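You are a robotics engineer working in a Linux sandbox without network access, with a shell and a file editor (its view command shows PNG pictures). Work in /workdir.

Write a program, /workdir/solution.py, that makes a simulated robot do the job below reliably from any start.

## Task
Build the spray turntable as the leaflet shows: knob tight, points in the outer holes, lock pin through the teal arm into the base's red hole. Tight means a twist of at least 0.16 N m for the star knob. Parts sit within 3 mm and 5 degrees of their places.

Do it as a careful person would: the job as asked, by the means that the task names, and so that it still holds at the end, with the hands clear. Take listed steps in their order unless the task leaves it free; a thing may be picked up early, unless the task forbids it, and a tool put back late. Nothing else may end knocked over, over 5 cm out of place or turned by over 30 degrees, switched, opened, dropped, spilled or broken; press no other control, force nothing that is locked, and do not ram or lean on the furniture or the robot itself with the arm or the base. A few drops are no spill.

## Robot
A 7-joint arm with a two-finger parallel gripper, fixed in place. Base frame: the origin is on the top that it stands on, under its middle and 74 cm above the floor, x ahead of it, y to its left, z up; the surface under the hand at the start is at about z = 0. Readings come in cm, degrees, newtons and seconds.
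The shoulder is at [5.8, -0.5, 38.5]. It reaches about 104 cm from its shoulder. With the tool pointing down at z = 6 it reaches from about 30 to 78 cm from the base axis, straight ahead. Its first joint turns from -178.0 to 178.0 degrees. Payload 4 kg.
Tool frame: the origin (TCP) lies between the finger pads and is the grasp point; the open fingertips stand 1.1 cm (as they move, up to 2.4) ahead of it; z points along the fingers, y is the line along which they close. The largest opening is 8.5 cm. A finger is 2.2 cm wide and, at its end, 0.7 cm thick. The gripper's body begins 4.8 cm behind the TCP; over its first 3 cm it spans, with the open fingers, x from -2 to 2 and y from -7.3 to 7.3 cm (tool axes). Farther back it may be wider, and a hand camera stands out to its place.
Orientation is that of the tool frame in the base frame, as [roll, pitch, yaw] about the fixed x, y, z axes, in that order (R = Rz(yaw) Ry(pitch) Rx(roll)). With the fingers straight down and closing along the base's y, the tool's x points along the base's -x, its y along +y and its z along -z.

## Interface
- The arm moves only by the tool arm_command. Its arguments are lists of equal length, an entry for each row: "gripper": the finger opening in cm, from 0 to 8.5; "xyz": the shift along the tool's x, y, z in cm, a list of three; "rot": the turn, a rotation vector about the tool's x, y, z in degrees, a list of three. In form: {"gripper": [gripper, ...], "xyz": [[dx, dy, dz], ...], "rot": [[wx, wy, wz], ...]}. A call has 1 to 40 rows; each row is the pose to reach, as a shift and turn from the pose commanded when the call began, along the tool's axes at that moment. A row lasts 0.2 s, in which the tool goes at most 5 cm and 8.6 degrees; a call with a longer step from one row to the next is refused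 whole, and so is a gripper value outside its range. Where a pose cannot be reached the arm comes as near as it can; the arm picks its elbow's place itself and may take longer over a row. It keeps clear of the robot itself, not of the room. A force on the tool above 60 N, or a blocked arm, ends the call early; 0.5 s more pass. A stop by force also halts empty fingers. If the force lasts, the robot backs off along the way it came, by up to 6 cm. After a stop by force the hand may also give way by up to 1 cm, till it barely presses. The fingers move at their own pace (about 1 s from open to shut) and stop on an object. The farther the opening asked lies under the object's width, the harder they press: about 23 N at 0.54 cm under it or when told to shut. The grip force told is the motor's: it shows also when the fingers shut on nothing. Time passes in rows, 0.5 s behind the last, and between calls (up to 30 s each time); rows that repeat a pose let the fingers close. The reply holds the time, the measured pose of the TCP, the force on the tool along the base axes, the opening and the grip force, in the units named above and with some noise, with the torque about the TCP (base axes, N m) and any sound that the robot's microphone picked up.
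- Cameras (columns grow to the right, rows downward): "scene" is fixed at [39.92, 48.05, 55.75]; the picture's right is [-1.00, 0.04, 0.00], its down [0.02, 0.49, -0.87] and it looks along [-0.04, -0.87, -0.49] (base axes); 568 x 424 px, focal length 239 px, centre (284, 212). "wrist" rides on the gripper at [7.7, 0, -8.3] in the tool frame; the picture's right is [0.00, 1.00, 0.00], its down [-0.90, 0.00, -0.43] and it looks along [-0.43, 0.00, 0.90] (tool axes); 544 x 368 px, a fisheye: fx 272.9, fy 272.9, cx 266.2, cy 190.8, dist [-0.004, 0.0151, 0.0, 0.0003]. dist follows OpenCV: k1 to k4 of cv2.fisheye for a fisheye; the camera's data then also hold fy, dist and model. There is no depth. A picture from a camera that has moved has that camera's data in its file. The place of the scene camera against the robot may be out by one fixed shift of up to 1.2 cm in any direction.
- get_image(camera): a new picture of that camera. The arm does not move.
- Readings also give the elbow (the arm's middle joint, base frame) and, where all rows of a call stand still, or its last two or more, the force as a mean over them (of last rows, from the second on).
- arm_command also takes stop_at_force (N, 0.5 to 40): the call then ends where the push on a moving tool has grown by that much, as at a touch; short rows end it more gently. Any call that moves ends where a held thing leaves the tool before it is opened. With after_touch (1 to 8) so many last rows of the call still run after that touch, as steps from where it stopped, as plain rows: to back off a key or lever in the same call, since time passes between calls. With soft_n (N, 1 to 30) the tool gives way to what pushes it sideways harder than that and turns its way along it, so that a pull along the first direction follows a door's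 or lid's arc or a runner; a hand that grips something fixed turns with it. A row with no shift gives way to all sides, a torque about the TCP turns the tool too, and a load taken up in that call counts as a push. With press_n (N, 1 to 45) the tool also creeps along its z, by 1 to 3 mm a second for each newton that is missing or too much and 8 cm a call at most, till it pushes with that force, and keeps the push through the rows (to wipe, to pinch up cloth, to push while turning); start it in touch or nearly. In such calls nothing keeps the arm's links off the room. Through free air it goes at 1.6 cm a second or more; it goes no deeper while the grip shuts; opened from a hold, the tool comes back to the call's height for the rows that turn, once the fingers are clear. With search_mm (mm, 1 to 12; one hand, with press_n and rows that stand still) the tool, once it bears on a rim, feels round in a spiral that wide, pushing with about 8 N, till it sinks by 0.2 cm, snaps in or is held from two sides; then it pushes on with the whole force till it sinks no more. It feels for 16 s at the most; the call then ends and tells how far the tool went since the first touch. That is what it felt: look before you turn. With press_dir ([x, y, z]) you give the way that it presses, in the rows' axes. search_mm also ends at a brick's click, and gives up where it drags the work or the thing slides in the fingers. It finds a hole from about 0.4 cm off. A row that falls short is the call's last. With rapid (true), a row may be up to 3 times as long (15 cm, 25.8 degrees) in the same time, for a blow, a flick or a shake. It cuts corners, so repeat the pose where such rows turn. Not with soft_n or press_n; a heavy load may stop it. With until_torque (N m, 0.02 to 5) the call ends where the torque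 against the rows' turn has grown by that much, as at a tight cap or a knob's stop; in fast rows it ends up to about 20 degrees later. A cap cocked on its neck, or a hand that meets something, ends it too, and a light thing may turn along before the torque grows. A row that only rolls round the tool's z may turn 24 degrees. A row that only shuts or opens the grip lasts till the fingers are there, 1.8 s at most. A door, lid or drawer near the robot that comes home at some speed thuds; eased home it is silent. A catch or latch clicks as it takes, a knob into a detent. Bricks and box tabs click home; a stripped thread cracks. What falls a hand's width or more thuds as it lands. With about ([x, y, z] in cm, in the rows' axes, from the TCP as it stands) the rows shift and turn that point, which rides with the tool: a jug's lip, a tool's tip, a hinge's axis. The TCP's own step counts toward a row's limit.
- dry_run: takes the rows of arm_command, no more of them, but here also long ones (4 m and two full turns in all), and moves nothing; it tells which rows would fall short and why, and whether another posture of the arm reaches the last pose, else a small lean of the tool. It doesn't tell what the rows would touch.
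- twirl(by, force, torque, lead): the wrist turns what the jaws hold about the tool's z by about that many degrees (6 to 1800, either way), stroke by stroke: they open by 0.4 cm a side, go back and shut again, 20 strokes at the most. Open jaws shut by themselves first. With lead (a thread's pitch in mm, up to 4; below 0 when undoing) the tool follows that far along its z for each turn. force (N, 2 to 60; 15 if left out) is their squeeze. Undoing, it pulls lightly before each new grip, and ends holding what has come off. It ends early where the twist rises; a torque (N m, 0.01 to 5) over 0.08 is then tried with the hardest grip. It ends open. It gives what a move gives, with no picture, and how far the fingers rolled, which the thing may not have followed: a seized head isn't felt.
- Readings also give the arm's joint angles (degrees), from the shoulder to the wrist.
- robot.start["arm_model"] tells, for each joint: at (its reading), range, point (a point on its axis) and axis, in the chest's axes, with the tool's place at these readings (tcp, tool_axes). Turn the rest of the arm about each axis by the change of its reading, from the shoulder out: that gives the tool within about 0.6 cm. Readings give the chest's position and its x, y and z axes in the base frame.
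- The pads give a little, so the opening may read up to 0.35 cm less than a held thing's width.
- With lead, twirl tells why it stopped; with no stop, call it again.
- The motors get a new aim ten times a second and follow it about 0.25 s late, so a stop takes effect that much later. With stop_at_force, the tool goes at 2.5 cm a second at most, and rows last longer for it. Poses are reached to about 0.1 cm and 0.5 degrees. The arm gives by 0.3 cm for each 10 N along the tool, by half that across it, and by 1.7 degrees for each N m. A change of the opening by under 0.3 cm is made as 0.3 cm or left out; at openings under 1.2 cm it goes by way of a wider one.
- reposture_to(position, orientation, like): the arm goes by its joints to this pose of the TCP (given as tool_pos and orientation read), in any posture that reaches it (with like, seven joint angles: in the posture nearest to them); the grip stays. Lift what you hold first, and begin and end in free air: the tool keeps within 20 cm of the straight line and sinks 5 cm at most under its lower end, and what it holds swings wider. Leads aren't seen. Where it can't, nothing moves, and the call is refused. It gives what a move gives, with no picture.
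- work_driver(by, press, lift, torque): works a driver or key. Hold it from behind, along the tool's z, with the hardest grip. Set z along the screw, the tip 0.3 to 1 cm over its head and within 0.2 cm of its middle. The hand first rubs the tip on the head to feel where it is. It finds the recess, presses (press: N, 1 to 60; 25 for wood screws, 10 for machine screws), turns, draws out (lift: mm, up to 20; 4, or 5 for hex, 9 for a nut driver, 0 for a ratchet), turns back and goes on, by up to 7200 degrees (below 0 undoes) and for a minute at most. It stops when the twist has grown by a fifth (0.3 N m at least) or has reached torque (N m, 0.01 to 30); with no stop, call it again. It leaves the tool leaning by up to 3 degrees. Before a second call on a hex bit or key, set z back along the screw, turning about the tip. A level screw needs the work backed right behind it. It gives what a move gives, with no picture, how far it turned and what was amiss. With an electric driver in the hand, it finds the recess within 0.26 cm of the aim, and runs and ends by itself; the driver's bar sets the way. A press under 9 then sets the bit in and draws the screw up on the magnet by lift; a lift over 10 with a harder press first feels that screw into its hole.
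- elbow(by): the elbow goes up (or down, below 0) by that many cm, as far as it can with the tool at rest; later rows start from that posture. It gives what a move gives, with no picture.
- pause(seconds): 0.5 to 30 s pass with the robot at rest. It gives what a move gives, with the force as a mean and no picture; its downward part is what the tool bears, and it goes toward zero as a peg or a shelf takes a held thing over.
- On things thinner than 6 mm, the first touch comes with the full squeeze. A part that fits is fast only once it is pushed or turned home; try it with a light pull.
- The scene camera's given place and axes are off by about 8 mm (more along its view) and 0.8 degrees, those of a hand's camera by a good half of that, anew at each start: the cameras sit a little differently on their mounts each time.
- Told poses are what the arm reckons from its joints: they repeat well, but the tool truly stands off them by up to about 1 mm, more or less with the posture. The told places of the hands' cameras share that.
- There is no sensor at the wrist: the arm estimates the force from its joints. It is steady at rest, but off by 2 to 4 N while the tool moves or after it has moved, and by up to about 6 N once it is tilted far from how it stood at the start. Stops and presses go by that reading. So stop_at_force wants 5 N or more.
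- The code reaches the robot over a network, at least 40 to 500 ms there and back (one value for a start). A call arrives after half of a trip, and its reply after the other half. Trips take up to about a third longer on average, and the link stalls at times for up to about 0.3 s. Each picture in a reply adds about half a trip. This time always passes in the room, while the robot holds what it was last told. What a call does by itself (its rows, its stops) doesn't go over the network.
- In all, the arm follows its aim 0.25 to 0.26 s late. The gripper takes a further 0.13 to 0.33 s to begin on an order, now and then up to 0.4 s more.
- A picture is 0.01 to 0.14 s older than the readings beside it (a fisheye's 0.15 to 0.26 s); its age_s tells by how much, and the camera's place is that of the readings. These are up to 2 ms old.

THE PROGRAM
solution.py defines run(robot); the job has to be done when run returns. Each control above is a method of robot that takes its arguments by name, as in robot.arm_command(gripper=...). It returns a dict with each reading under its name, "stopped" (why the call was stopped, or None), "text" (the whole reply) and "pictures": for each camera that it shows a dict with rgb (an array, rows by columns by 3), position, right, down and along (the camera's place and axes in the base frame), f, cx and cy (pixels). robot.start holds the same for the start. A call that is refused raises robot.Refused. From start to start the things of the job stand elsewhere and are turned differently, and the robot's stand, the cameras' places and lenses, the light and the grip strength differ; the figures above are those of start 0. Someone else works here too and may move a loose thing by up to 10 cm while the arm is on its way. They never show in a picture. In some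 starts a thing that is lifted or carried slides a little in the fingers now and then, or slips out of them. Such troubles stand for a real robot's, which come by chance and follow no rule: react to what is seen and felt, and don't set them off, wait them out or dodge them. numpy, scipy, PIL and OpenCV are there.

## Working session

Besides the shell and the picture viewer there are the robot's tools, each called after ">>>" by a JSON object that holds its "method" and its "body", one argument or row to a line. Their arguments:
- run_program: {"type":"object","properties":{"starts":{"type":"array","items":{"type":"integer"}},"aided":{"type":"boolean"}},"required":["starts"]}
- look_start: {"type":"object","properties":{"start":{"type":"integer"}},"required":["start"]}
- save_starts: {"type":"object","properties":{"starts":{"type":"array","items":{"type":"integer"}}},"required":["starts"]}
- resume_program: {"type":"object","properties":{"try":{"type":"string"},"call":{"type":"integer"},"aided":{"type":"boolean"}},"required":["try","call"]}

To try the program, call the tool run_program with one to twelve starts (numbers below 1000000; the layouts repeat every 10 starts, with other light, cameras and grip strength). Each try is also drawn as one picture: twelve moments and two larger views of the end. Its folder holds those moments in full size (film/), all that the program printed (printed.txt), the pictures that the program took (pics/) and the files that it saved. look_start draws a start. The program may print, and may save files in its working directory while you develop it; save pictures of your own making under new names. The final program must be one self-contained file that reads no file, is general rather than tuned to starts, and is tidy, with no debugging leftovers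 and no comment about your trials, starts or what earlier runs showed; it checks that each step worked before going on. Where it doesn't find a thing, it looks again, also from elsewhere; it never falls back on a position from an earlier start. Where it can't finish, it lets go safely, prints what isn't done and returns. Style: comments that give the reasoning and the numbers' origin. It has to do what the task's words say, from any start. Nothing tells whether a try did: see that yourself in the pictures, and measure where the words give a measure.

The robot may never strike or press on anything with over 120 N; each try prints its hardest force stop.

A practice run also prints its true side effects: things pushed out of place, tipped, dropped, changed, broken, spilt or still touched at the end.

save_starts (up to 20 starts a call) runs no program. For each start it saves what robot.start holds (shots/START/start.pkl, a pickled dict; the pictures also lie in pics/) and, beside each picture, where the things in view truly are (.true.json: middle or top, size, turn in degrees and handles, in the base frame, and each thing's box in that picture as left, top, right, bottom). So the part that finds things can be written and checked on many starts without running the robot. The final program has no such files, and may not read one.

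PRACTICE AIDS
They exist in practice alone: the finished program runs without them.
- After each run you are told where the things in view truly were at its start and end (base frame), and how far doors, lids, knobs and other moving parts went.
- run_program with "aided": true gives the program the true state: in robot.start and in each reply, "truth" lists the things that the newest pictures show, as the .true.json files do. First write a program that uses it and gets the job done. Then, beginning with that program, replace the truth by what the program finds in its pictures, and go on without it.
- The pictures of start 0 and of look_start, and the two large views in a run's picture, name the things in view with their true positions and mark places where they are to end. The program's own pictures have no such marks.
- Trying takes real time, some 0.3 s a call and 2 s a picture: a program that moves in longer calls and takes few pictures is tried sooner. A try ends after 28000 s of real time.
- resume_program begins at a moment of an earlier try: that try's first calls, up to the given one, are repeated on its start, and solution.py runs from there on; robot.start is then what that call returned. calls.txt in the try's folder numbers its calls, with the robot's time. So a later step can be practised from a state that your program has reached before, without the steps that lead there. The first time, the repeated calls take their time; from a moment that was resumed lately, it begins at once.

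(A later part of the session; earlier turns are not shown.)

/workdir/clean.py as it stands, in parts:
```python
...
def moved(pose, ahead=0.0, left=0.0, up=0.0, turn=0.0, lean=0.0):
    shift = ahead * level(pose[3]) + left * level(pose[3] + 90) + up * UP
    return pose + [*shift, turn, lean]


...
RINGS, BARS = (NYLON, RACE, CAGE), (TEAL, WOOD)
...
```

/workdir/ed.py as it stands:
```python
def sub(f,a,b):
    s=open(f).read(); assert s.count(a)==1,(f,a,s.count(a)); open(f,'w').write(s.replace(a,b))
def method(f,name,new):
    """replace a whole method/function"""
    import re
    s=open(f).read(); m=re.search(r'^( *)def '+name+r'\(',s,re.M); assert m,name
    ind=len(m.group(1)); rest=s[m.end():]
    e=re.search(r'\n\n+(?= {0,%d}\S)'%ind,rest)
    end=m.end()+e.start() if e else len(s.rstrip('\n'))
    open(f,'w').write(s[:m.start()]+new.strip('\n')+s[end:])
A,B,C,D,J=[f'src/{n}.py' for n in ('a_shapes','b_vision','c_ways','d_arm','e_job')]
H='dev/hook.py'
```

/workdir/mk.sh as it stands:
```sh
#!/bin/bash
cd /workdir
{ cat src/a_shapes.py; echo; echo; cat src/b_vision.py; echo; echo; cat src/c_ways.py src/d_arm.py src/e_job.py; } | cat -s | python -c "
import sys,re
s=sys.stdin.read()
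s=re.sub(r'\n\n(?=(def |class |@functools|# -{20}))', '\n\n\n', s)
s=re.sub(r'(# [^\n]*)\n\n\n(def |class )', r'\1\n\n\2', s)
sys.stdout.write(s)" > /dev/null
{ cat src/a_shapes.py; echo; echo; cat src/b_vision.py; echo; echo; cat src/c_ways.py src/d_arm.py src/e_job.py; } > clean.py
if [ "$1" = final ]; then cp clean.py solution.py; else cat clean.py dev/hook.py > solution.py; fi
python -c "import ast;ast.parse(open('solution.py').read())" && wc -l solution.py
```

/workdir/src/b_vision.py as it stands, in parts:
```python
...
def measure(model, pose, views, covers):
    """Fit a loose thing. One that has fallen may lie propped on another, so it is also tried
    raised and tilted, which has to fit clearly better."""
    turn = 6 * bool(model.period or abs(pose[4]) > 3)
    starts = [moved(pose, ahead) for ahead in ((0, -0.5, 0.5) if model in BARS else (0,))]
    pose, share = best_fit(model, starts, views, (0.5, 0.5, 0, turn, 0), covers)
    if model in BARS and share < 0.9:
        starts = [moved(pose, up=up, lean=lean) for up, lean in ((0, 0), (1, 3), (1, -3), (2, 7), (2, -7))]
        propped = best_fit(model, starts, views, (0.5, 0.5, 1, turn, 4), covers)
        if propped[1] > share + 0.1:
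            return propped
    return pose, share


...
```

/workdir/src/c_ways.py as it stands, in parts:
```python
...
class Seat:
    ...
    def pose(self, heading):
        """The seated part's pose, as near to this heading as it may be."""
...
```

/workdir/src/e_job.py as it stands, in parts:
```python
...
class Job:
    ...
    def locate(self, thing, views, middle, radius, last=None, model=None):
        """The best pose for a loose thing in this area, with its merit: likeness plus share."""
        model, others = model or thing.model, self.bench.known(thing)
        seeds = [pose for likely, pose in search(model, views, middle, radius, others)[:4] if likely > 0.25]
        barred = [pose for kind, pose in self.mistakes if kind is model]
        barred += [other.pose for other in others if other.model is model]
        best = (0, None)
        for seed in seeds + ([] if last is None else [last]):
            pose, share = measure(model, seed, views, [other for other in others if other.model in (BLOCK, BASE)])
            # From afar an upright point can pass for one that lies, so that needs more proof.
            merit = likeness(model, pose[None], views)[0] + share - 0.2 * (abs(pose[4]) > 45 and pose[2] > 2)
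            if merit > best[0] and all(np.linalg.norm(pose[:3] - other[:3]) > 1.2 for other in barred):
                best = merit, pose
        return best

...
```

```bash
cd /workdir && python - <<'E'
from ed import *
sub(B,'''    starts = [moved(pose, ahead) for ahead in ((0, -0.5, 0.5) if model in BARS else (0,))]
''','''    shifts = [(0, 0)] + [(-0.6, 0), (0.6, 0)] * (model.grain > 1) + [(0, -1), (0, 1), (-1.3, 0), (1.3, 0)] * (not model.width)
    starts = [moved(pose, *shift) for shift in shifts]
''')
sub(J,"- 0.2 * (abs(pose[4]) > 45 and pose[2] > 2)","- 0.1 * (abs(pose[4]) > 45) * (1 + (pose[2] > 2))")
E
./mk.sh; grep -E "FAIL|Error|point 1" v/t19.out | cut -c1-150
```

```text
1581 solution.py
  painting point 1   pick [ 44.8   2.4   5.  390.    0. ] hold [ 0. -2.  0.] n 6 6 zmax 14 place [62.7 -1.3  8.8  0.   0. ] fall 0.00 2.1s
  painting point 1   pick [ 17.6  42.9   4.  103.    0. ] hold [ 0. -2.  0.] n 6 6 zmax 17 place [47.6 21.8  8.8 30.   0. ] fall 0.00 1.6s
  painting point 1   pick [ 37.4  56.8   5.  420.    0. ] hold [ 0. -2.  0.] n 6 6 zmax 14 place [32.  26.4  8.8 45.   0. ] fall 0.00 1.3s
  painting point 1   pick [ 38.2  16.    5.  412.    0. ] hold [ 0. -2.  0.] n 6 6 zmax 14 place [37.3  0.6  8.8  0.   0. ] fall 0.00 2.2s
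  painting point 1   pick [ 61.8  27.4   5.  381.    0. ] hold [ 0. -2.  0.] n 6 6 zmax 14 place [53.9 26.3  8.8 30.   0. ] fall 0.00 1.8s
  painting point 1   pick [ 47.7  25.1   5.  395.    0. ] hold [ 0. -2.  0.] n 6 6 zmax 14 place [41.1  9.7  8.8 15.   0. ] fall 0.00 2.6s
  painting point 1   pick [ 42.9  12.9   5.  410.    0. ] hold [ 0. -2.  0.] n 6 6 zmax 14 place [64.   0.   8.8  0.   0. ] fall 0.00 2.2s
  painting point 1   pick [ 46.7  32.4   2.7  94.  -35. ] hold [ -0.   -1.9 -76. ] n 6 7 zmax 13 place [ 46.6  12.8   8.1 345.   76. ] fall 0.75 2.5s
  painting point 1   pick [ 45.5  19.1   5.  366.    0. ] hold [ 0. -2.  0.] n 6 6 zmax 14 place [ 56.  -12.2   8.8 345.    0. ] fall 0.00 2.3s
  painting point 1   pick [ 35.6   6.2   5.  349.    0. ] hold [ 0. -2.  0.] n 6 6 zmax 17 place [ 35.3 -30.    8.8 315.    0. ] fall 0.00 2.4s
```

>>> {"method": "run_program", "body": {
  "starts": [40,41,42,43,44,45,46,47,48,49],
  "aided": true
}}

```text
start 40: the program ran to its end; ended at 360 s after 168 calls; force stops 0; side effects: none; picture: runs/014_start40/film.png
truly, at the start (base frame, cm): turntable base middle [51.9, -11.7, 4.1], turned -46.0 degrees; bearing race middle [80.2, -18.6, 1.8], turned 170.0 degrees; roller cage middle [78.9, -25.7, 1.9], turned 170.0 degrees; bearing race middle [72.3, -17.1, 1.8], turned 170.0 degrees; lower cross arm middle [63.8, -45.0, 0.9], turned 131.0 degrees; upper cross arm middle [22.6, 0.9, 0.9], turned 132.0 degrees; nylon washer middle [71.0, -24.2, 1.8], turned 170.0 degrees; lock pin middle [35.2, 8.0, 4.4], turned 150.0 degrees; painting point middle [47.8, 7.6, 3.7], turned 150.0 degrees; painting point middle [44.8, 2.4, 3.7], turned 150.0 degrees; painting point middle [43.0, 10.4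, 3.7], turned 150.0 degrees; painting point middle [40.0, 5.2, 3.7], turned 150.0 degrees; star knob middle [38.2, 13.1, 3.8], turned 150.0 degrees; point block middle [41.5, 7.8, 1.2], turned 150.0 degrees; bearing board middle [75.6, -21.4, 0.8], turned 170.0 degrees; leaflet middle [26.7, -35.9, 13.3], turned 123.0 degrees
truly, at the end (base frame, cm): turntable base middle [51.9, -11.7, 4.1], turned -46.0 degrees; roller cage middle [51.9, -11.7, 3.9], turned -129.0 degrees; bearing race middle [72.3, -17.1, 1.8], turned 170.0 degrees; lower cross arm middle [63.8, -45.0, 0.9], turned 131.0 degrees; upper cross arm middle [22.6, 0.9, 0.9], turned 132.0 degrees; nylon washer middle [71.0, -24.2, 1.8], turned 170.0 degrees; lock pin middle [35.2, 8.0, 4.4], turned 150.0 degrees; painting point middle [47.8, 7.6, 3.7], turned 150.0 degrees; painting point middle [44.8, 2.4, 3.7], turned 150.0 degrees; painting point middle [43.0, 10.4, 3.7], turned 150.0 degrees; painting point middle [40.0, 5.2, 3.7], turned 150.0 degrees; star knob middle [38.2, 13.1, 3.8], turned 150.0 degrees; point block middle [41.5, 7.8, 1.2], turned 150.0 degrees; leaflet middle [26.7, -35.9, 13.3], turned 123.0 degrees
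lower bearing race: a close look shows no bearing race where it was
upper bearing race: a close look shows no bearing race where it was
upper bearing race: a close look shows no bearing race where it was
upper bearing race: a close look shows no bearing race where it was
upper bearing race: there is no way to take the bearing race to its place
upper bearing race: there is no way to take the bearing race to its place
upper bearing race: there is no way to take the bearing race to its place
upper bearing race: there is no way to take the bearing race to its place
Stopped: upper bearing race failed 7 times.
Not done: upper bearing race, teal arm, wooden arm, nylon washer, star knob, tightening the knob, lock pin, painting point 1, painting point 2, painting point 3, painting point 4.
real 471

start 41: the program ran to its end; ended at 331 s after 153 calls; force stops 0; side effects: none; picture: runs/014_start41/film.png
truly, at the start (base frame, cm): turntable base middle [35.0, 30.0, 4.1], turned 147.0 degrees; bearing race middle [66.2, 47.7, 1.8], turned -169.0 degrees; roller cage middle [67.6, 40.6, 1.9], turned -169.0 degrees; bearing race middle [58.4, 46.2, 1.8], turned -169.0 degrees; lower cross arm middle [67.6, 27.1, 0.9], turned 171.0 degrees; upper cross arm middle [5.0, 26.5, 0.9], turned -180.0 degrees; nylon washer middle [59.7, 39.1, 1.8], turned -169.0 degrees; lock pin middle [-1.8, 34.8, 4.4], turned 173.0 degrees; painting point middle [17.6, 42.9, 2.8], turned 73.0 degrees; painting point middle [9.2, 33.6, 3.7], turned 173.0 degrees; painting point middle [4.4, 40.1, 3.7], turned 173.0 degrees; painting point middle [3.7, 34.2, 3.7], turned 173.0 degrees; star knob middle [-1.1, 40.8, 3.8], turned 173.0 degrees; leaflet middle [41.4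, 2.3, 13.3], turned 172.0 degrees; bearing board middle [63.0, 43.4, 0.8], turned -169.0 degrees
truly, at the end (base frame, cm): turntable base middle [35.0, 30.0, 4.1], turned 147.0 degrees; roller cage middle [35.0, 30.0, 3.9], turned 159.0 degrees; bearing race middle [58.4, 46.2, 1.8], turned -169.0 degrees; lower cross arm middle [67.6, 27.1, 0.9], turned 171.0 degrees; upper cross arm middle [5.0, 26.5, 0.9], turned -180.0 degrees; nylon washer middle [59.7, 39.1, 1.8], turned -169.0 degrees; lock pin middle [-1.8, 34.8, 4.4], turned 173.0 degrees; painting point middle [17.6, 42.9, 2.8], turned 73.0 degrees; painting point middle [9.2, 33.6, 3.7], turned 173.0 degrees; painting point middle [4.4, 40.1, 3.7], turned 173.0 degrees; painting point middle [3.7, 34.2, 3.7], turned 173.0 degrees; star knob middle [-1.1, 40.8, 3.8], turned 173.0 degrees; leaflet middle [41.4, 2.3, 13.3], turned 172.0 degrees; point block middle [4.1, 37.2, 1.2], turned 173.0 degrees
lower bearing race: a close look shows no bearing race where it was
upper bearing race: a close look shows no bearing race where it was
upper bearing race: there is no way to take the bearing race to its place
upper bearing race: there is no way to take the bearing race to its place
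upper bearing race: there is no way to take the bearing race to its place
upper bearing race: there is no way to take the bearing race to its place
upper bearing race: a close look shows no bearing race where it was
upper bearing race: there is no way to take the bearing race to its place
Stopped: upper bearing race failed 7 times.
Not done: upper bearing race, teal arm, wooden arm, nylon washer, star knob, tightening the knob, lock pin, painting point 1, painting point 2, painting point 3, painting point 4.
real 476

start 42: the program ran to its end; ended at 680 s after 283 calls; force stops 0; side effects: none; picture: runs/014_start42/film.png
truly, at the start (base frame, cm): turntable base middle [28.6, 41.0, 4.1], turned 13.0 degrees; bearing race middle [47.7, 6.6, 1.8], turned 56.0 degrees; roller cage middle [41.7, 10.6, 1.9], turned 56.0 degrees; bearing race middle [52.2, 13.3, 1.8], turned 56.0 degrees; lower cross arm middle [29.7, 9.6, 0.9], turned 88.0 degrees; upper cross arm middle [24.4, 75.2, 0.9], turned 92.0 degrees; nylon washer middle [46.2, 17.3, 1.8], turned 56.0 degrees; lock pin middle [34.5, 67.4, 4.4], turned 105.0 degrees; painting point middle [43.2, 58.4, 3.7], turned 105.0 degrees; painting point middle [37.4, 56.8, 3.7], turned 105.0 degrees; painting point middle [41.7, 63.7, 3.7], turned 105.0 degrees; painting point middle [35.9, 62.1, 3.7], turned 105.0 degrees; star knob middle [40.3, 69.0, 3.8], turned 105.0 degrees; bearing board middle [47.0, 11.9, 0.8], turned 56.0 degrees
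truly, at the end (base frame, cm): turntable base middle [28.6, 41.0, 4.1], turned 13.0 degrees; lower cross arm middle [28.6, 41.0, 5.4], turned -166.0 degrees; upper cross arm middle [28.5, 41.0, 5.4], turned 104.0 degrees; nylon washer middle [28.5, 41.0, 6.5], turned 146.0 degrees; lock pin middle [33.9, 42.3, 4.5], turned 95.0 degrees; painting point middle [43.1, 44.6, 7.5], turned 104.0 degrees; painting point middle [32.1, 26.4, 7.5], turned 101.0 degrees; painting point middle [14.0, 37.4, 7.5], turned 90.0 degrees; painting point middle [25.0, 55.6, 7.5], turned 120.0 degrees; star knob middle [28.6, 41.0, 8.2], turned 92.0 degrees; leaflet middle [2.0, 44.1, 13.3], turned 94.0 degrees; point block middle [38.8, 62.8, 1.2], turned 105.0 degrees
The turntable is built.
real 939

start 43: the program ran to its end; ended at 671 s after 353 calls; force stops 0; side effects: none; picture: runs/014_start43/film.png
truly, at the start (base frame, cm): turntable base middle [45.5, -12.0, 4.1], turned -147.0 degrees; bearing race middle [80.0, -33.8, 1.8], turned 142.0 degrees; roller cage middle [75.5, -39.4, 1.9], turned 142.0 degrees; bearing race middle [73.7, -28.8, 1.8], turned 142.0 degrees; lower cross arm middle [59.6, -39.7, 0.9], turned 139.0 degrees; upper cross arm middle [22.0, 5.1, 0.9], turned 117.0 degrees; nylon washer middle [69.2, -34.5, 1.8], turned 142.0 degrees; lock pin middle [34.1, 26.2, 4.4], turned 112.0 degrees; painting point middle [43.8, 18.2, 3.7], turned 112.0 degrees; painting point middle [38.2, 16.0, 3.7], turned 112.0 degrees; painting point middle [41.7, 23.3, 3.7], turned 112.0 degrees; painting point middle [36.2, 21.1, 3.7], turned 112.0 degrees; star knob middle [39.7, 28.4, 3.8], turned 112.0 degrees; leaflet middle [28.2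, -32.3, 13.3], turned 140.0 degrees; bearing board middle [74.6, -34.1, 0.8], turned 142.0 degrees
truly, at the end (base frame, cm): turntable base middle [45.5, -12.0, 4.1], turned -149.0 degrees; lower cross arm middle [45.5, -12.0, 5.4], turned -148.0 degrees; upper cross arm middle [45.5, -12.0, 5.4], turned 122.0 degrees; nylon washer middle [45.6, -12.0, 6.5], turned 79.0 degrees; lock pin middle [40.8, -14.9, 4.5], turned 80.0 degrees; painting point middle [53.4, -24.8, 7.4], turned 24.0 degrees; painting point middle [37.6, 0.7, 7.6], turned 56.0 degrees; painting point middle [32.7, -19.9, 7.5], turned 51.0 degrees; painting point middle [58.2, -4.1, 7.5], turned 82.0 degrees; star knob middle [45.5, -12.0, 8.2], turned -4.0 degrees; leaflet middle [24.8, -34.0, 13.3], turned 144.0 degrees
roller cage: stopped in row 15: the arm was blocked (upper arm on something outside); the commanded pose is now the measured one
Stopped: the base is not where it was.
The turntable is built.
real 910

start 44: the program ran to its end; ended at 396 s after 234 calls; force stops 0; side effects: none; picture: runs/014_start44/film.png
truly, at the start (base frame, cm): turntable base middle [44.1, 15.0, 4.1], turned -131.0 degrees; bearing race middle [40.2, -13.9, 1.8], turned 48.0 degrees; roller cage middle [34.8, -9.2, 1.9], turned 48.0 degrees; bearing race middle [45.5, -8.0, 1.8], turned 48.0 degrees; lower cross arm middle [15.6, -7.5, 0.9], turned -127.0 degrees; upper cross arm middle [58.2, 45.0, 0.9], turned 33.0 degrees; nylon washer middle [40.1, -3.2, 1.8], turned 48.0 degrees; lock pin middle [66.2, 37.5, 4.4], turned 66.0 degrees; painting point middle [67.3, 25.0, 3.7], turned 66.0 degrees; painting point middle [61.8, 27.4, 3.7], turned 66.0 degrees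; painting point middle [69.5, 30.1, 3.7], turned 66.0 degrees; painting point middle [64.0, 32.5, 3.7], turned 66.0 degrees; star knob middle [71.7, 35.1, 3.8], turned 66.0 degrees; leaflet middle [30.9, 51.4, 13.3], turned 66.0 degrees
truly, at the end (base frame, cm): turntable base middle [44.1, 15.0, 4.1], turned -131.0 degrees; bearing race middle [44.2, 15.0, 4.3], turned 109.0 degrees; lower cross arm middle [15.7, -7.3, 0.9], turned -127.0 degrees; upper cross arm middle [58.2, 45.0, 0.9], turned 33.0 degrees; nylon washer middle [40.1, -3.2, 1.8], turned 48.0 degrees; lock pin middle [66.2, 37.5, 4.4], turned 66.0 degrees; painting point middle [67.3, 25.0, 3.7], turned 66.0 degrees; painting point middle [61.8, 27.4, 3.7], turned 66.0 degrees; painting point middle [69.5, 30.1, 3.7], turned 66.0 degrees; painting point middle [64.0, 32.5, 3.7], turned 66.0 degrees; star knob middle [71.7, 35.1, 3.8], turned 66.0 degrees; bearing board middle [40.2, -8.6, 0.8], turned 48.0 degrees; point block middle [66.7, 31.3, 1.2], turned 66.0 degrees
teal arm: the base is not where it was
teal arm: the base is not where it was
teal arm: the base is not where it was
teal arm: the base is not where it was
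teal arm: the base is not where it was
teal arm: the base is not where it was
teal arm: the base is not where it was
Stopped: teal arm failed 7 times.
Not done: teal arm, wooden arm, nylon washer, star knob, tightening the knob, lock pin, painting point 1, painting point 2, painting point 3, painting point 4.
real 567

start 45: the program ran to its end; ended at 741 s after 390 calls; force stops 0; side effects: none; picture: runs/014_start45/film.png
truly, at the start (base frame, cm): turntable base middle [45.0, -4.8, 4.1], turned -75.0 degrees; bearing race middle [84.2, -14.8, 1.8], turned 138.0 degrees; roller cage middle [79.4, -20.1, 1.9], turned 138.0 degrees; bearing race middle [78.3, -9.4, 1.8], turned 138.0 degrees; lower cross arm middle [71.1, -28.0, 0.9], turned -47.0 degrees; upper cross arm middle [23.3, 17.5, 0.9], turned 122.0 degrees; nylon washer middle [73.5, -14.8, 1.8], turned 138.0 degrees; lock pin middle [36.8, 26.9, 4.4], turned 170.0 degrees; painting point middle [48.7, 31.0, 3.7], turned 170.0 degrees; painting point middle [47.7, 25.1, 3.7], turned 170.0 degrees; painting point middle [24.6, 38.9, 2.8], turned 155.0 degrees; painting point middle [42.3, 26.0, 3.7], turned 170.0 degrees; star knob middle [37.9, 32.8, 3.8], turned 170.0 degrees; point block middle [42.8, 28.9, 1.2], turned 170.0 degrees
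truly, at the end (base frame, cm): turntable base middle [45.0, -4.8, 4.1], turned -75.0 degrees; lower cross arm middle [45.0, -4.8, 5.4], turned -75.0 degrees; upper cross arm middle [45.1, -4.8, 5.4], turned -165.0 degrees; nylon washer middle [45.0, -4.8, 6.5], turned -149.0 degrees; lock pin middle [46.5, -10.1, 4.5], turned 81.0 degrees; painting point middle [49.0, -19.2, 7.5], turned 111.0 degrees; painting point middle [41.0, 9.7, 7.5], turned 155.0 degrees; painting point middle [30.6, -8.8, 7.5], turned 80.0 degrees; painting point middle [59.6, -0.8, 7.5], turned 141.0 degrees; star knob middle [45.0, -4.8, 8.2], turned 152.0 degrees; leaflet middle [28.6, -23.8, 13.3], turned 137.0 degrees
lower bearing race: stopped in row 6: the arm was blocked (upper arm on something outside); the commanded pose is now the measured one
lock pin: there is no way to take the lock pin to its place
lock pin: the base is not where it was
Stopped: the base is not where it was.
The turntable is built.
real 1020

start 46: the program ran to its end; ended at 712 s after 369 calls; force stops 0; side effects: none; picture: runs/014_start46/film.png
truly, at the start (base frame, cm): turntable base middle [50.8, -7.0, 4.1], turned 28.0 degrees; bearing race middle [81.5, -14.2, 1.8], turned 131.0 degrees; roller cage middle [76.0, -18.9, 1.9], turned 131.0 degrees; bearing race middle [76.3, -8.1, 1.8], turned 131.0 degrees; lower cross arm middle [67.2, -34.3, 0.9], turned 145.0 degrees; upper cross arm middle [27.6, 15.2, 0.9], turned 136.0 degrees; nylon washer middle [70.8, -12.8, 1.8], turned 131.0 degrees; lock pin middle [39.2, 23.2, 4.4], turned 110.0 degrees; painting point middle [48.6, 14.9, 3.7], turned 110.0 degrees; painting point middle [42.9, 12.9, 3.7], turned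 110.0 degrees; painting point middle [46.7, 20.1, 3.7], turned 110.0 degrees; painting point middle [41.0, 18.1, 3.7], turned 110.0 degrees; star knob middle [44.8, 25.3, 3.8], turned 110.0 degrees; leaflet middle [30.3, -32.0, 13.3], turned 130.0 degrees; bearing board middle [76.2, -13.5, 0.8], turned 131.0 degrees
truly, at the end (base frame, cm): turntable base middle [50.8, -7.0, 4.1], turned 28.0 degrees; lower cross arm middle [50.8, -7.0, 5.4], turned -152.0 degrees; upper cross arm middle [50.8, -6.9, 5.4], turned -62.0 degrees; nylon washer middle [50.8, -7.0, 6.5], turned 87.0 degrees; lock pin middle [55.6, -4.4, 4.5], turned 80.0 degrees; painting point middle [43.8, 6.3, 7.5], turned 139.0 degrees; painting point middle [64.0, 0.1, 7.5], turned 50.0 degrees; painting point middle [57.9, -20.2, 7.5], turned 64.0 degrees; painting point middle [37.6, -14.0, 7.5], turned 50.0 degrees; star knob middle [50.8, -7.0, 8.2], turned 16.0 degrees; leaflet middle [30.3, -32.0, 13.3], turned 130.0 degrees; point block middle [43.8, 19.1, 1.2], turned 110.0 degrees; bearing board middle [76.2, -13.5, 0.8], turned 131.0 degrees
lower bearing race: a close look shows no bearing race where it was
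wooden arm: stopped in row 6: the held thing left the tool; the commanded pose is now the measured one
  the wooden arm has left the fingers
tightening the knob: the knob turns without getting tight
tightening the knob: the base is not where it was
The turntable is built.
real 956

start 47: the program ran to its end; ended at 285 s after 142 calls; force stops 0; side effects: none; picture: runs/014_start47/film.png
truly, at the start (base frame, cm): turntable base middle [46.9, -2.6, 4.1], turned 84.0 degrees; bearing race middle [79.7, -9.0, 1.8], turned 172.0 degrees; roller cage middle [78.7, -16.1, 1.9], turned 172.0 degrees; bearing race middle [71.8, -7.9, 1.8], turned 172.0 degrees; lower cross arm middle [64.8, -28.1, 0.9], turned 122.0 degrees; upper cross arm middle [19.1, 18.0, 0.9], turned 132.0 degrees; nylon washer middle [70.8, -15.1, 1.8], turned 172.0 degrees; lock pin middle [30.6, 21.2, 4.4], turned 154.0 degrees; painting point middle [46.8, 31.3, 1.1], turned -86.0 degrees; painting point middle [40.4, 16.4, 3.7], turned 154.0 degrees; painting point middle [38.1, 24.2, 3.7], turned 154.0 degrees; painting point middle [35.5, 18.8, 3.7], turned 154.0 degrees; star knob middle [33.2, 26.6, 3.8], turned 154.0 degrees; point block middle [36.8, 21.5, 1.2], turned 154.0 degrees
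truly, at the end (base frame, cm): turntable base middle [46.9, -2.6, 4.1], turned 84.0 degrees; roller cage middle [46.9, -2.6, 3.9], turned -112.0 degrees; bearing race middle [71.7, -7.9, 1.8], turned 171.0 degrees; lower cross arm middle [64.8, -28.1, 0.9], turned 122.0 degrees; upper cross arm middle [19.1, 18.0, 0.9], turned 132.0 degrees; nylon washer middle [70.5, -15.0, 1.8], turned 170.0 degrees; lock pin middle [30.6, 21.2, 4.4], turned 154.0 degrees; painting point middle [46.8, 31.3, 1.1], turned -86.0 degrees; painting point middle [40.4, 16.4, 3.7], turned 154.0 degrees; painting point middle [38.1, 24.2, 3.7], turned 154.0 degrees; painting point middle [35.5, 18.8, 3.7], turned 154.0 degrees; star knob middle [33.2, 26.6, 3.8], turned 154.0 degrees; leaflet middle [26.6, -22.8, 13.3], turned 121.0 degrees; point block middle [36.8, 21.5, 1.2], turned 154.0 degrees
lower bearing race: a close look shows no bearing race where it was
upper bearing race: a close look shows no bearing race where it was
upper bearing race: there is no way to take the bearing race to its place
upper bearing race: there is no way to take the bearing race to its place
upper bearing race: there is no way to take the bearing race to its place
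upper bearing race: there is no way to take the bearing race to its place
upper bearing race: there is no way to take the bearing race to its place
upper bearing race: there is no way to take the bearing race to its place
Stopped: upper bearing race failed 7 times.
Not done: upper bearing race, teal arm, wooden arm, nylon washer, star knob, tightening the knob, lock pin, painting point 1, painting point 2, painting point 3, painting point 4.
real 423

start 48: the program ran to its end; ended at 667 s after 314 calls; force stops 0; side effects: none; picture: runs/014_start48/film.png
truly, at the start (base frame, cm): turntable base middle [44.7, -2.4, 4.1], turned -41.0 degrees; bearing race middle [83.7, -19.6, 1.8], turned 159.0 degrees; roller cage middle [81.1, -26.3, 1.9], turned 159.0 degrees; bearing race middle [76.2, -16.7, 1.8], turned 159.0 degrees; lower cross arm middle [65.7, -31.0, 0.9], turned 139.0 degrees; upper cross arm middle [20.8, 15.2, 0.9], turned 141.0 degrees; nylon washer middle [73.6, -23.4, 1.8], turned 159.0 degrees; lock pin middle [39.0, 28.0, 4.4], turned 126.0 degrees; painting point middle [50.4, 22.6, 3.7], turned 126.0 degrees; painting point middle [45.5, 19.1, 3.7], turned 126.0 degrees; painting point middle [47.1, 27.0, 3.7], turned 126.0 degrees; painting point middle [42.3, 23.5, 3.7], turned 126.0 degrees; star knob middle [43.9, 31.5, 3.8], turned 126.0 degrees; leaflet middle [36.6, -30.2, 13.3], turned 148.0 degrees
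truly, at the end (base frame, cm): turntable base middle [44.7, -2.4, 4.1], turned -41.0 degrees; lower cross arm middle [44.6, -2.4, 5.4], turned 139.0 degrees; upper cross arm middle [44.6, -2.4, 5.4], turned 49.0 degrees; nylon washer middle [44.6, -2.4, 6.5], turned 100.0 degrees; lock pin middle [48.8, -6.0, 4.5], turned 60.0 degrees; painting point middle [54.4, 9.0, 7.5], turned 140.0 degrees; painting point middle [56.0, -12.2, 7.5], turned 109.0 degrees; painting point middle [33.2, 7.4, 7.5], turned 111.0 degrees; painting point middle [34.9, -13.8, 7.5], turned 66.0 degrees; star knob middle [44.7, -2.4, 8.2], turned 30.0 degrees; leaflet middle [36.6, -30.2, 13.3], turned 148.0 degrees; point block middle [44.7, 25.3, 1.2], turned 126.0 degrees
roller cage: the jaws shut to 4.5 cm, which is not the roller cage's width
The turntable is built.
real 958

start 49: the program ran to its end; ended at 660 s after 323 calls; force stops 0; side effects: none; picture: runs/014_start49/film.png
truly, at the start (base frame, cm): turntable base middle [44.3, -18.0, 4.1], turned 53.0 degrees; bearing race middle [74.4, -22.2, 1.8], turned 171.0 degrees; roller cage middle [73.3, -29.3, 1.9], turned 171.0 degrees; bearing race middle [66.5, -21.0, 1.8], turned 171.0 degrees; lower cross arm middle [56.8, -46.5, 0.9], turned 127.0 degrees; upper cross arm middle [23.0, 1.2, 0.9], turned 140.0 degrees; nylon washer middle [65.4, -28.1, 1.8], turned 171.0 degrees; lock pin middle [32.0, 16.6, 4.4], turned 109.0 degrees; painting point middle [41.3, 8.1, 3.7], turned 109.0 degrees; painting point middle [35.6, 6.2, 3.7], turned 109.0 degrees; painting point middle [39.5, 13.3, 3.7], turned 109.0 degrees; painting point middle [33.8, 11.4, 3.7], turned 109.0 degrees; star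 knob middle [37.7, 18.5, 3.8], turned 109.0 degrees; point block middle [36.6, 12.3, 1.2], turned 109.0 degrees
truly, at the end (base frame, cm): turntable base middle [44.3, -18.0, 4.1], turned 53.0 degrees; lower cross arm middle [44.3, -18.0, 5.4], turned -126.0 degrees; upper cross arm middle [44.3, -18.0, 5.4], turned 144.0 degrees; nylon washer middle [44.3, -18.0, 6.5], turned -138.0 degrees; lock pin middle [47.6, -13.5, 4.5], turned 114.0 degrees; painting point middle [56.4, -26.9, 7.5], turned 93.0 degrees; painting point middle [35.5, -30.1, 7.5], turned 79.0 degrees; painting point middle [32.2, -9.2, 7.5], turned 78.0 degrees; painting point middle [53.2, -5.8, 7.5], turned 95.0 degrees; star knob middle [44.3, -18.0, 8.2], turned 0.0 degrees; leaflet middle [21.9, -37.6, 13.3], turned 136.0 degrees; bearing board middle [70.0, -25.1, 0.8], turned 175.0 degrees
wooden arm: the wooden arm lies 7 cm from where it was
The turntable is built.
real 898
```

```bash
cd /workdir && ls && wc src/*.py && cat src/a_shapes.py
```

```text
clean.py
dev
ed.py
lg.sh
mk.sh
mont.py
pics
pk.py
runs
shots
solution.py
src
start0
t1.py
t10.py
t11.py
t12.py
t13.py
t14.py
t15.py
t16.py
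t17.py
t18.py
t19.py
t2.py
t20.py
t21.py
t22.py
t23.py
t24.py
t25.py
t26.py
t27.py
t28.py
t29.py
t3.py
t30.py
t4.py
t5.py
t6.py
t7.py
t8.py
t9.py
tv.py
tw.py
v
  336  2236 15195 src/a_shapes.py
  311  2115 16617 src/b_vision.py
  211  1457 10943 src/c_ways.py
   85   341  3642 src/d_arm.py
  567  3114 28086 src/e_job.py
 1510  9263 74483 total
"""Build the spray turntable in the leaflet's order.

The hand camera finds every part by its colour and outline, and looks again before each grip
and each fit. A box model of the work place picks grips and ways that touch nothing. Each step
is checked by what the fingers feel and by a picture; a step that fails is done again from a
fresh survey. Lengths are in cm, angles in degrees.
"""
import collections
import copy
import functools
import itertools

import cv2
import numpy as np
from scipy.spatial.transform import Rotation


class Setback(Exception):
    """A step did not work; the message says what was seen or felt."""


# ---------------------------------------------------------------------------------------------
# Poses. The jaws always close along a level line, so five numbers place the hand or a thing:
# x, y, z, heading and lean. The axes are forward, left and up; a lean raises the forward axis.
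# The hand's forward axis points to its camera, and its up axis away from the fingertips.

UP = np.array([0.0, 0.0, 1.0])
AS_TOOL = np.diag([1.0, -1.0, -1.0])


def wrap(angle):
    return (angle + 180) % 360 - 180


def level(heading):
    a = np.radians(heading)
    return np.stack([np.cos(a), np.sin(a), 0 * a], -1)


def axes(pose):
    lean = np.radians(pose[..., 4:])
    ahead = level(pose[..., 3])
    return np.stack([ahead * np.cos(lean) + UP * np.sin(lean), level(pose[..., 3] + 90),
                     UP * np.cos(lean) - ahead * np.sin(lean)], -1)


def pose_of(place, frame):
    heading = np.degrees(np.arctan2(-frame[0, 1], frame[1, 1]))
    return np.array([*place, heading, np.degrees(np.arctan2(frame[2, 0], frame[2, 2]))])


def to_world(pose, points):
    return np.asarray(points, float) @ axes(pose).swapaxes(-1, -2) + pose[..., None, :3]


def to_local(pose, points):
    return (points - pose[:3]) @ axes(pose)


def moved(pose, ahead=0.0, left=0.0, up=0.0, turn=0.0, lean=0.0):
    shift = ahead * level(pose[3]) + left * level(pose[3] + 90) + up * UP
    return pose + [*shift, turn, lean]


def flipped(pose):
    """The same place for a thing that looks alike from both ends."""
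    return np.array([*pose[:3], pose[3] + 180, -pose[4]])


def hold_of(hand, pose):
    """A thing's pose as the hand sees it."""
    return np.array([*to_local(hand, pose[:3]), wrap(pose[3] - hand[3]), pose[4] - hand[4]])


def carried(hand, hold):
    return np.concatenate([to_world(hand, [hold[:3]])[..., 0, :], hand[..., 3:] + hold[3:]], -1)


def hand_for(pose, hold):
    """The hand's pose that brings a thing, so held, to this pose."""
    hand = np.array([0, 0, 0, *(pose[3:] - hold[3:])])
    hand[:3] = pose[:3] - axes(hand) @ hold[:3]
    return hand


def apart(a, b):
    return np.linalg.norm(a[..., :2] - b[..., :2], axis=-1)


# ---------------------------------------------------------------------------------------------
# Shapes. A box is its middle, its half sizes and the radius of its upright corners. An edge is
# a row of points, each with its direction, its outward normal and the depth of the wall below
# (negative if the wall is rounded off at the top).

def box(x0, x1, y0, y1, z0, z1, corner=0.0):
    low, high = np.sort([[x0, y0, z0], [x1, y1, z1]], 0)
    return np.array([*(high + low) / 2, *(high - low) / 2, corner])


def drum(radius, z0, z1, x=0.0, y=0.0):
    return box(x - radius, x + radius, y - radius, y + radius, z0, z1, radius)


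def box_distance(b, points):
    q = np.abs(points - b[:3]) - b[3:6]
    x, y, z = q[..., 0] + b[6], q[..., 1] + b[6], q[..., 2]
    flat = np.hypot(np.maximum(x, 0), np.maximum(y, 0)) + np.minimum(np.maximum(x, y), 0) - b[6]
    return np.hypot(np.maximum(flat, 0), np.maximum(z, 0)) + np.minimum(np.maximum(flat, z), 0)


def box_skin(b, step):
    """Points on a box's surface, at most about a step apart."""
    ticks = [np.linspace(-1, 1, int(np.ceil(2 * half / step)) + 1) for half in b[3:6]]
    q = np.array([p for p in itertools.product(*ticks) if max(map(abs, p)) == 1])
    if b[6]:
        q[:, :2] /= np.maximum(np.linalg.norm(q[:, :2], axis=1, keepdims=True), 1)
    return b[:3] + q * b[3:6]


def line(a, b, count, wall=0.0):
    """A straight edge; seen from above, its thing lies to the left of the way from a to b."""
    a, b = np.array(a, float), np.array(b, float)
    way = (b - a) / np.linalg.norm(b - a)
    points = a + (np.arange(count)[:, None] + 0.5) / count * (b - a)
    return np.hstack([points, np.tile([*way, *np.cross(way, UP), wall], (count, 1))])


def circle(radius, z, count, wall=0.0, x=0.0, hole=False):
    a = np.arange(count) * 360 / count
    points = level(a) * np.reshape(radius, (-1, 1)) + [x, 0, z]
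    ways = np.roll(points, -1, 0) - np.roll(points, 1, 0)
    ways *= (-1 if hole else 1) / np.linalg.norm(ways, axis=1, keepdims=True)
    return np.hstack([points, ways, np.cross(ways, UP), np.full((count, 1), wall)])


def rectangle(half_x, half_y, z, counts, wall):
    c = [(-half_x, -half_y, z), (half_x, -half_y, z), (half_x, half_y, z), (-half_x, half_y, z)]
    return np.vstack([line(c[k], c[(k + 1) % 4], counts[k % 2], wall) for k in range(4)])


def lathe(*profile):
    """Points on a convex body of revolution with this (radius, z) profile."""
    return np.vstack([circle(radius, z, 36)[:, :3] for radius, z in profile])


def straddle(edge, *gaps):
    """Pairs of spots, one inside and one outside of an edge."""
    return np.vstack([np.hstack([edge[:, :3] - gap * edge[:, 6:9], edge[:, :3] + gap * edge[:, 6:9]])
                      for gap in gaps])


class Model:
    """What a kind of thing looks like, what room it takes and how it is gripped.

    boxes: its bulk. edges, hulls: its crisp edges and its round, convex bodies.
    spots: by paint, pairs of spots of which the first has that paint and the second has not.
    rests: how it can lie, as (height over its support, lean, lowest and highest such support).
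    period: the turn after which it looks the same, 0 if it is round. grain: the search step.
    width: across the grip. bite: how far the fingertips should reach past its origin.
    """

    def __init__(self, name, boxes, edges=(), hulls=(), spots=None, rests=(), period=0, grain=1.0,
                 width=0.0, bite=0.0):
        self.name, self.boxes, self.hulls, self.spots = name, boxes, hulls, spots
        self.edges = np.vstack([np.empty((0, 10)), *edges])
        self.rests, self.period, self.grain = rests, period, grain
        self.width, self.bite = width, bite
        self.skin = np.vstack([box_skin(b, 1.7) for b in boxes]) if width else None


# All sizes of the job's things are measured from close pictures of the hand camera. The origin
# of a part is where it is gripped; that of the other things is on the table.

HOLE = 0.41                                          # radius of the holes for the pin and the points
RED_HOLE, INNER_HOLE, OUTER_HOLE = 5.5, 11.0, 15.0   # their distances from the spindle
DISC_TOP, HUB_TOP, CROSS_TOP, STUD_TOP = 1.5, 3.2, 6.3, 8.1

BASE = Model(
    "base", [drum(8.5, 0, DISC_TOP), drum(2.2, DISC_TOP, HUB_TOP), drum(1.0, HUB_TOP, STUD_TOP)],
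    [circle(8.5, DISC_TOP, 120, 1.05), circle(1.2, DISC_TOP, 24, x=RED_HOLE),
     circle(HOLE, DISC_TOP, 8, x=RED_HOLE)],
    spots={"dark": straddle(circle(8.5, 1.2, 18), 0.6, 1.5, 3.0),
           "red": straddle(circle(1.5, DISC_TOP, 8, x=RED_HOLE), 0.7)},
    rests=[(0, 0, 0, 0)], period=360, grain=1.5)

BOARD = Model(
    "bearing board", [box(-8, 8, -7, 7, 0, 0.7)] + [
        box(x - 1.1, x + 1.1, y - 2, y + 2, 0.7, 1.6) for x in (-4, 4) for y in (-3.6, 3.6)],
    [rectangle(8, 7, 0.7, (20, 20), 0.7)],
    spots={"wood": straddle(rectangle(8, 7, 0.6, (6, 6), 0), 0.4, 1.0)},
    rests=[(0, 0, 0, 0)], period=180, grain=1.2)

BLOCK = Model(
    "point block", [box(-8.5, 8.5, -6, 6, 0, 2.4)], [rectangle(8.5, 6, 2.4, (20, 16), 2.4)],
    spots={"warm": straddle(rectangle(8.5, 6, 1.6, (6, 5), 0), 0.6, 1.4)},
    rests=[(0, 0, 0, 0)], period=180, grain=1.2)


def ring_model(name, radius, thickness, bite, paint, gaps):
    top = thickness / 2
    spots = [straddle(circle(radius, top / 2, 17), *gaps), straddle(circle(1.04, top / 2, 13, hole=True), *gaps)]
    return Model(name, [drum(radius + 0.2, -top, top)],
                 [circle(radius, top, 48, thickness), circle(1.04, top, 32, thickness, hole=True)],
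                 spots={paint: np.vstack(spots)}, rests=[(top, 0, 0, 7)], grain=0.3,
                 width=2 * radius, bite=top + bite)


# The rails leave 0.9 cm under a ring, so the fingertips can reach 0.6 cm below it. The washer
# is set down on the cross, where they can't: it is gripped less deep.
RACE = ring_model("bearing race", 1.98, 0.4, 0.6, "contrast", (0.13, 0.32))
CAGE = ring_model("roller cage", 1.94, 0.5, 0.6, "brass", (0.3, 0.55))
NYLON = ring_model("nylon washer", 2.2, 0.4, 0.25, "contrast", (0.13, 0.32))


def arm_model(name, paint, bore_height, holes):
    rim = rectangle(17, 2, 0.9, (56, 10), 1.8)
    edges = [rim[np.abs(rim[:, 0]) > 2.4], circle(1.04, bore_height, 24)]
    edges += [circle(HOLE, 0.9, 18, x=side * x) for x in holes for side in (1, -1)]
    return Model(name, [box(-17, 17, -2, 2, -0.9, 0.9)], edges,
                 spots={paint: straddle(rectangle(17, 2, 0.6, (10, 3), 0), 0.6, 1.5)},
                 rests=[(0.9, 0, 0, 2.5)], period=180, grain=1.2, width=4.0, bite=0.7)


TEAL = arm_model("teal arm", "teal", 0.0, (RED_HOLE, INNER_HOLE, OUTER_HOLE))
WOOD = arm_model("wooden arm", "wood", 0.9, (INNER_HOLE, OUTER_HOLE))
RINGS, BARS = (NYLON, RACE, CAGE), (TEAL, WOOD)

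KNOB_DROP, PIN_DROP, PEG_DROP = 2.2, 6.7, 2.1   # from the origin down to the lower end

# The knob's six lobes have a rounded rim.
KNOB_RIM = circle(2.32 + 0.15 * np.cos(np.arange(72) * np.pi / 6), 0.22, 72, -0.7)
KNOB = Model(
    "star knob", [drum(2.35, -0.6, 0.6), drum(1.25, -KNOB_DROP, -0.6)], [KNOB_RIM],
    spots={"dark": straddle(KNOB_RIM[::3], 0.15, 0.4, 1.2) - np.tile(0.25 * UP, 2)},
    rests=[(KNOB_DROP, 0, 0, 7)], period=60, grain=0.5, width=4.68, bite=0.8)

PIN = Model(
    "lock pin", [drum(0.9, -1.1, 1.2), drum(0.37, -PIN_DROP, -1.1)],
    [circle(0.6, 1.2, 24)],
    [lathe((0.73, -1.2), (0.9, -0.6), (0.9, 0.75), (0.6, 1.2)),
     lathe((0.39, -1.2), (0.39, -PIN_DROP + 0.2), (0.2, -PIN_DROP))],
    spots={"red": np.vstack([straddle(circle(r, z, 6), gap) for r, z, gap in
                             ((1.1, -0.8, 0.5), (1.1, 0.7, 0.5), (1.0, 0, 0.9))])},
    rests=[(PIN_DROP - 2.0, 0, 2.3, 2.5), (0.98, 85, 0, 7)], grain=0.4, width=1.8, bite=1.0)

POINT = Model(
    "painting point", [drum(1.2, -0.6, 1.2), drum(0.7, 1.2, 3.4), drum(0.35, -PEG_DROP, -0.6)],
    hulls=[lathe((1.2, -0.6), (1.2, 0.6), (0.15, 3.4)), lathe((0.35, -0.6), (0.35, -PEG_DROP))],
    spots={"orange": np.vstack([straddle(circle(r, z, 6), gap) for r, z, gap in
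                                ((1.3, -0.4, 0.4), (1.3, 0.5, 0.4), (1.0, 1.7, 0.6), (1.0, 2.8, 0.95),
                                 (1.0, -1.6, 0.95))])},
    rests=[(0.6, 0, 2.3, 7), (PEG_DROP, 0, 0, 2), (1.33, 111, 0, 7)], grain=0.4, width=2.4, bite=0.45)

# The leaflet is an A3 sheet on a prop, with its origin in the middle of its lower edge. Its
# boxes are 1 cm too large, as it is only found roughly. The wall is somewhere behind it.
SHEET = np.array([-13.4, 0, 26.5])


def sheet_spots():
    def spot(across, rise):
        return [*(SHEET * rise + [0, across, 0])]

    pairs = []
    for gap in (1.5, 3.5):
        pairs += [spot(y, gap / 25) + [gap, y, 0] for y in np.linspace(-17, 17, 10)]
        pairs += [spot(y, 1 - gap / 25) + spot(y, 1 + gap / 25) for y in np.linspace(-17, 17, 5)]
        pairs += [spot(s * (20 - gap), r) + spot(s * (21 + gap), r) for s in (1, -1) for r in np.linspace(0.1, 0.9, 7)]
    return np.array(pairs + [spot(y, r) + [5, y, 0] for y in np.linspace(-15, 15, 5) for r in (0.3, 0.5, 0.7)])


SHEET_CORNERS = [(0, 21, 0), SHEET + (0, 21, 0), SHEET - (0, 21, 0), (0, -21, 0), (0, 21, 0)]
LEAFLET = Model(
    "leaflet", [box(-21, 1 + SHEET[0] * k / 14, -22, 22, 0, SHEET[2] * (k + 1) / 14 + (k == 13))
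                for k in range(14)] + [box(-60, -22, -150, 150, 0, 150)],
    [line(a, b, 30) for a, b in zip(SHEET_CORNERS, SHEET_CORNERS[1:])], spots={"print": sheet_spots()})

# The robot's own stand: foot, plate, column and pole.
STAND = Model("stand", [drum(13, 0, 6), box(-9, 12, -14, 21, 6, 10), drum(5, 10, 45, 6, 0),
                        drum(3, 10, 100, -5.5, 17)])


def tip_reach(opening):
    """How far the fingertips stand ahead of the TCP: the fingers swing on links as they shut."""
    return float(np.interp(opening, [0, 2.4, 4, 5.5, 7, 8.5], [2.42, 2.4, 2.26, 2.01, 1.64, 1.12]))


def finger_model(opening):
    """The palm and both fingers with their links, and the edges of the pads as the hand camera sees them."""
    y, tip = opening / 2, -tip_reach(opening)
    boxes, edges, spots = [box(-3.8, 3.8, -4.3, 4.3, 7.8, 14)], [], []
    for s in (1, -1):
        inner, outer, end, root = s * (y + 0.02), s * (y + 0.67), tip + 0.31, tip + 3.72
        boxes += [box(-1.1, 1.1, inner, outer, tip, root),
                  box(-1.1, 1.1, outer, s * (y + 1.5), tip + 1, root),
                  box(-1.4, 1.4, s * max(y - 0.1, 0), s * (y + 3.2), root, tip + 6),
                  box(-2, 2, s * min(y, 1.6), s * min(y + 4.6, 7.3), tip + 6, tip + 11)]
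        # The pad's corner is rounded, so its side ends 0.3 cm short of the tip.
        edges += [line((1.1, inner + s * 0.1, end), (1.1, outer - s * 0.1, end), 8),
                  line((0.7, inner, tip), (-0.8, inner, tip), 10),
                  line((-1.1, inner, end + 0.4), (-1.1, inner, root - 0.2), 14),
                  line((1.1, outer, end + 0.1), (1.1, outer, end + 0.7), 5),
                  line((1.1, inner + s * 0.25, root), (1.1, outer - s * 0.1, root), 5)]
        for gap in (0.08, 0.2):
            spots += [[-1.1, inner + s * gap, z, -1.1, inner - s * gap, z] for z in (tip + 1, tip + 2.5)]
            spots += [[1.1 - gap, inner + s * w, end + gap, 1.1 + gap, inner + s * w, end - gap]
                      for w in (0.15, 0.4)]
    return Model("fingers", boxes, edges, spots={"shade": np.array(spots)}, width=8.5)


class Thing:
    def __init__(self, model, pose=None):
        self.model, self.pose = model, pose
        self.seat = None   # set once it is built in
        self.last_seen = None

    def lose(self):
        if self.pose is not None:
            self.last_seen, self.pose = self.pose, None

    def distance(self, points):
        local = to_local(self.pose, points)
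        return np.min([box_distance(b, local) for b in self.model.boxes], 0)


def support(things, points, radius):
    """The height of what a small thing of this radius would lie on at these places."""
    height = np.zeros(len(points))
    for thing in things:
        if thing.model in (BASE, BOARD, BLOCK, TEAL, WOOD):
            local = to_local(thing.pose, points) * [1, 1, 0]
            for b in thing.model.boxes[:1 if thing.model is BASE else None]:
                over = box_distance(b, local + UP * b[2]) < radius - 0.3
                height[over] = np.maximum(height[over], thing.pose[2] + b[2] + b[5])
    return height
```

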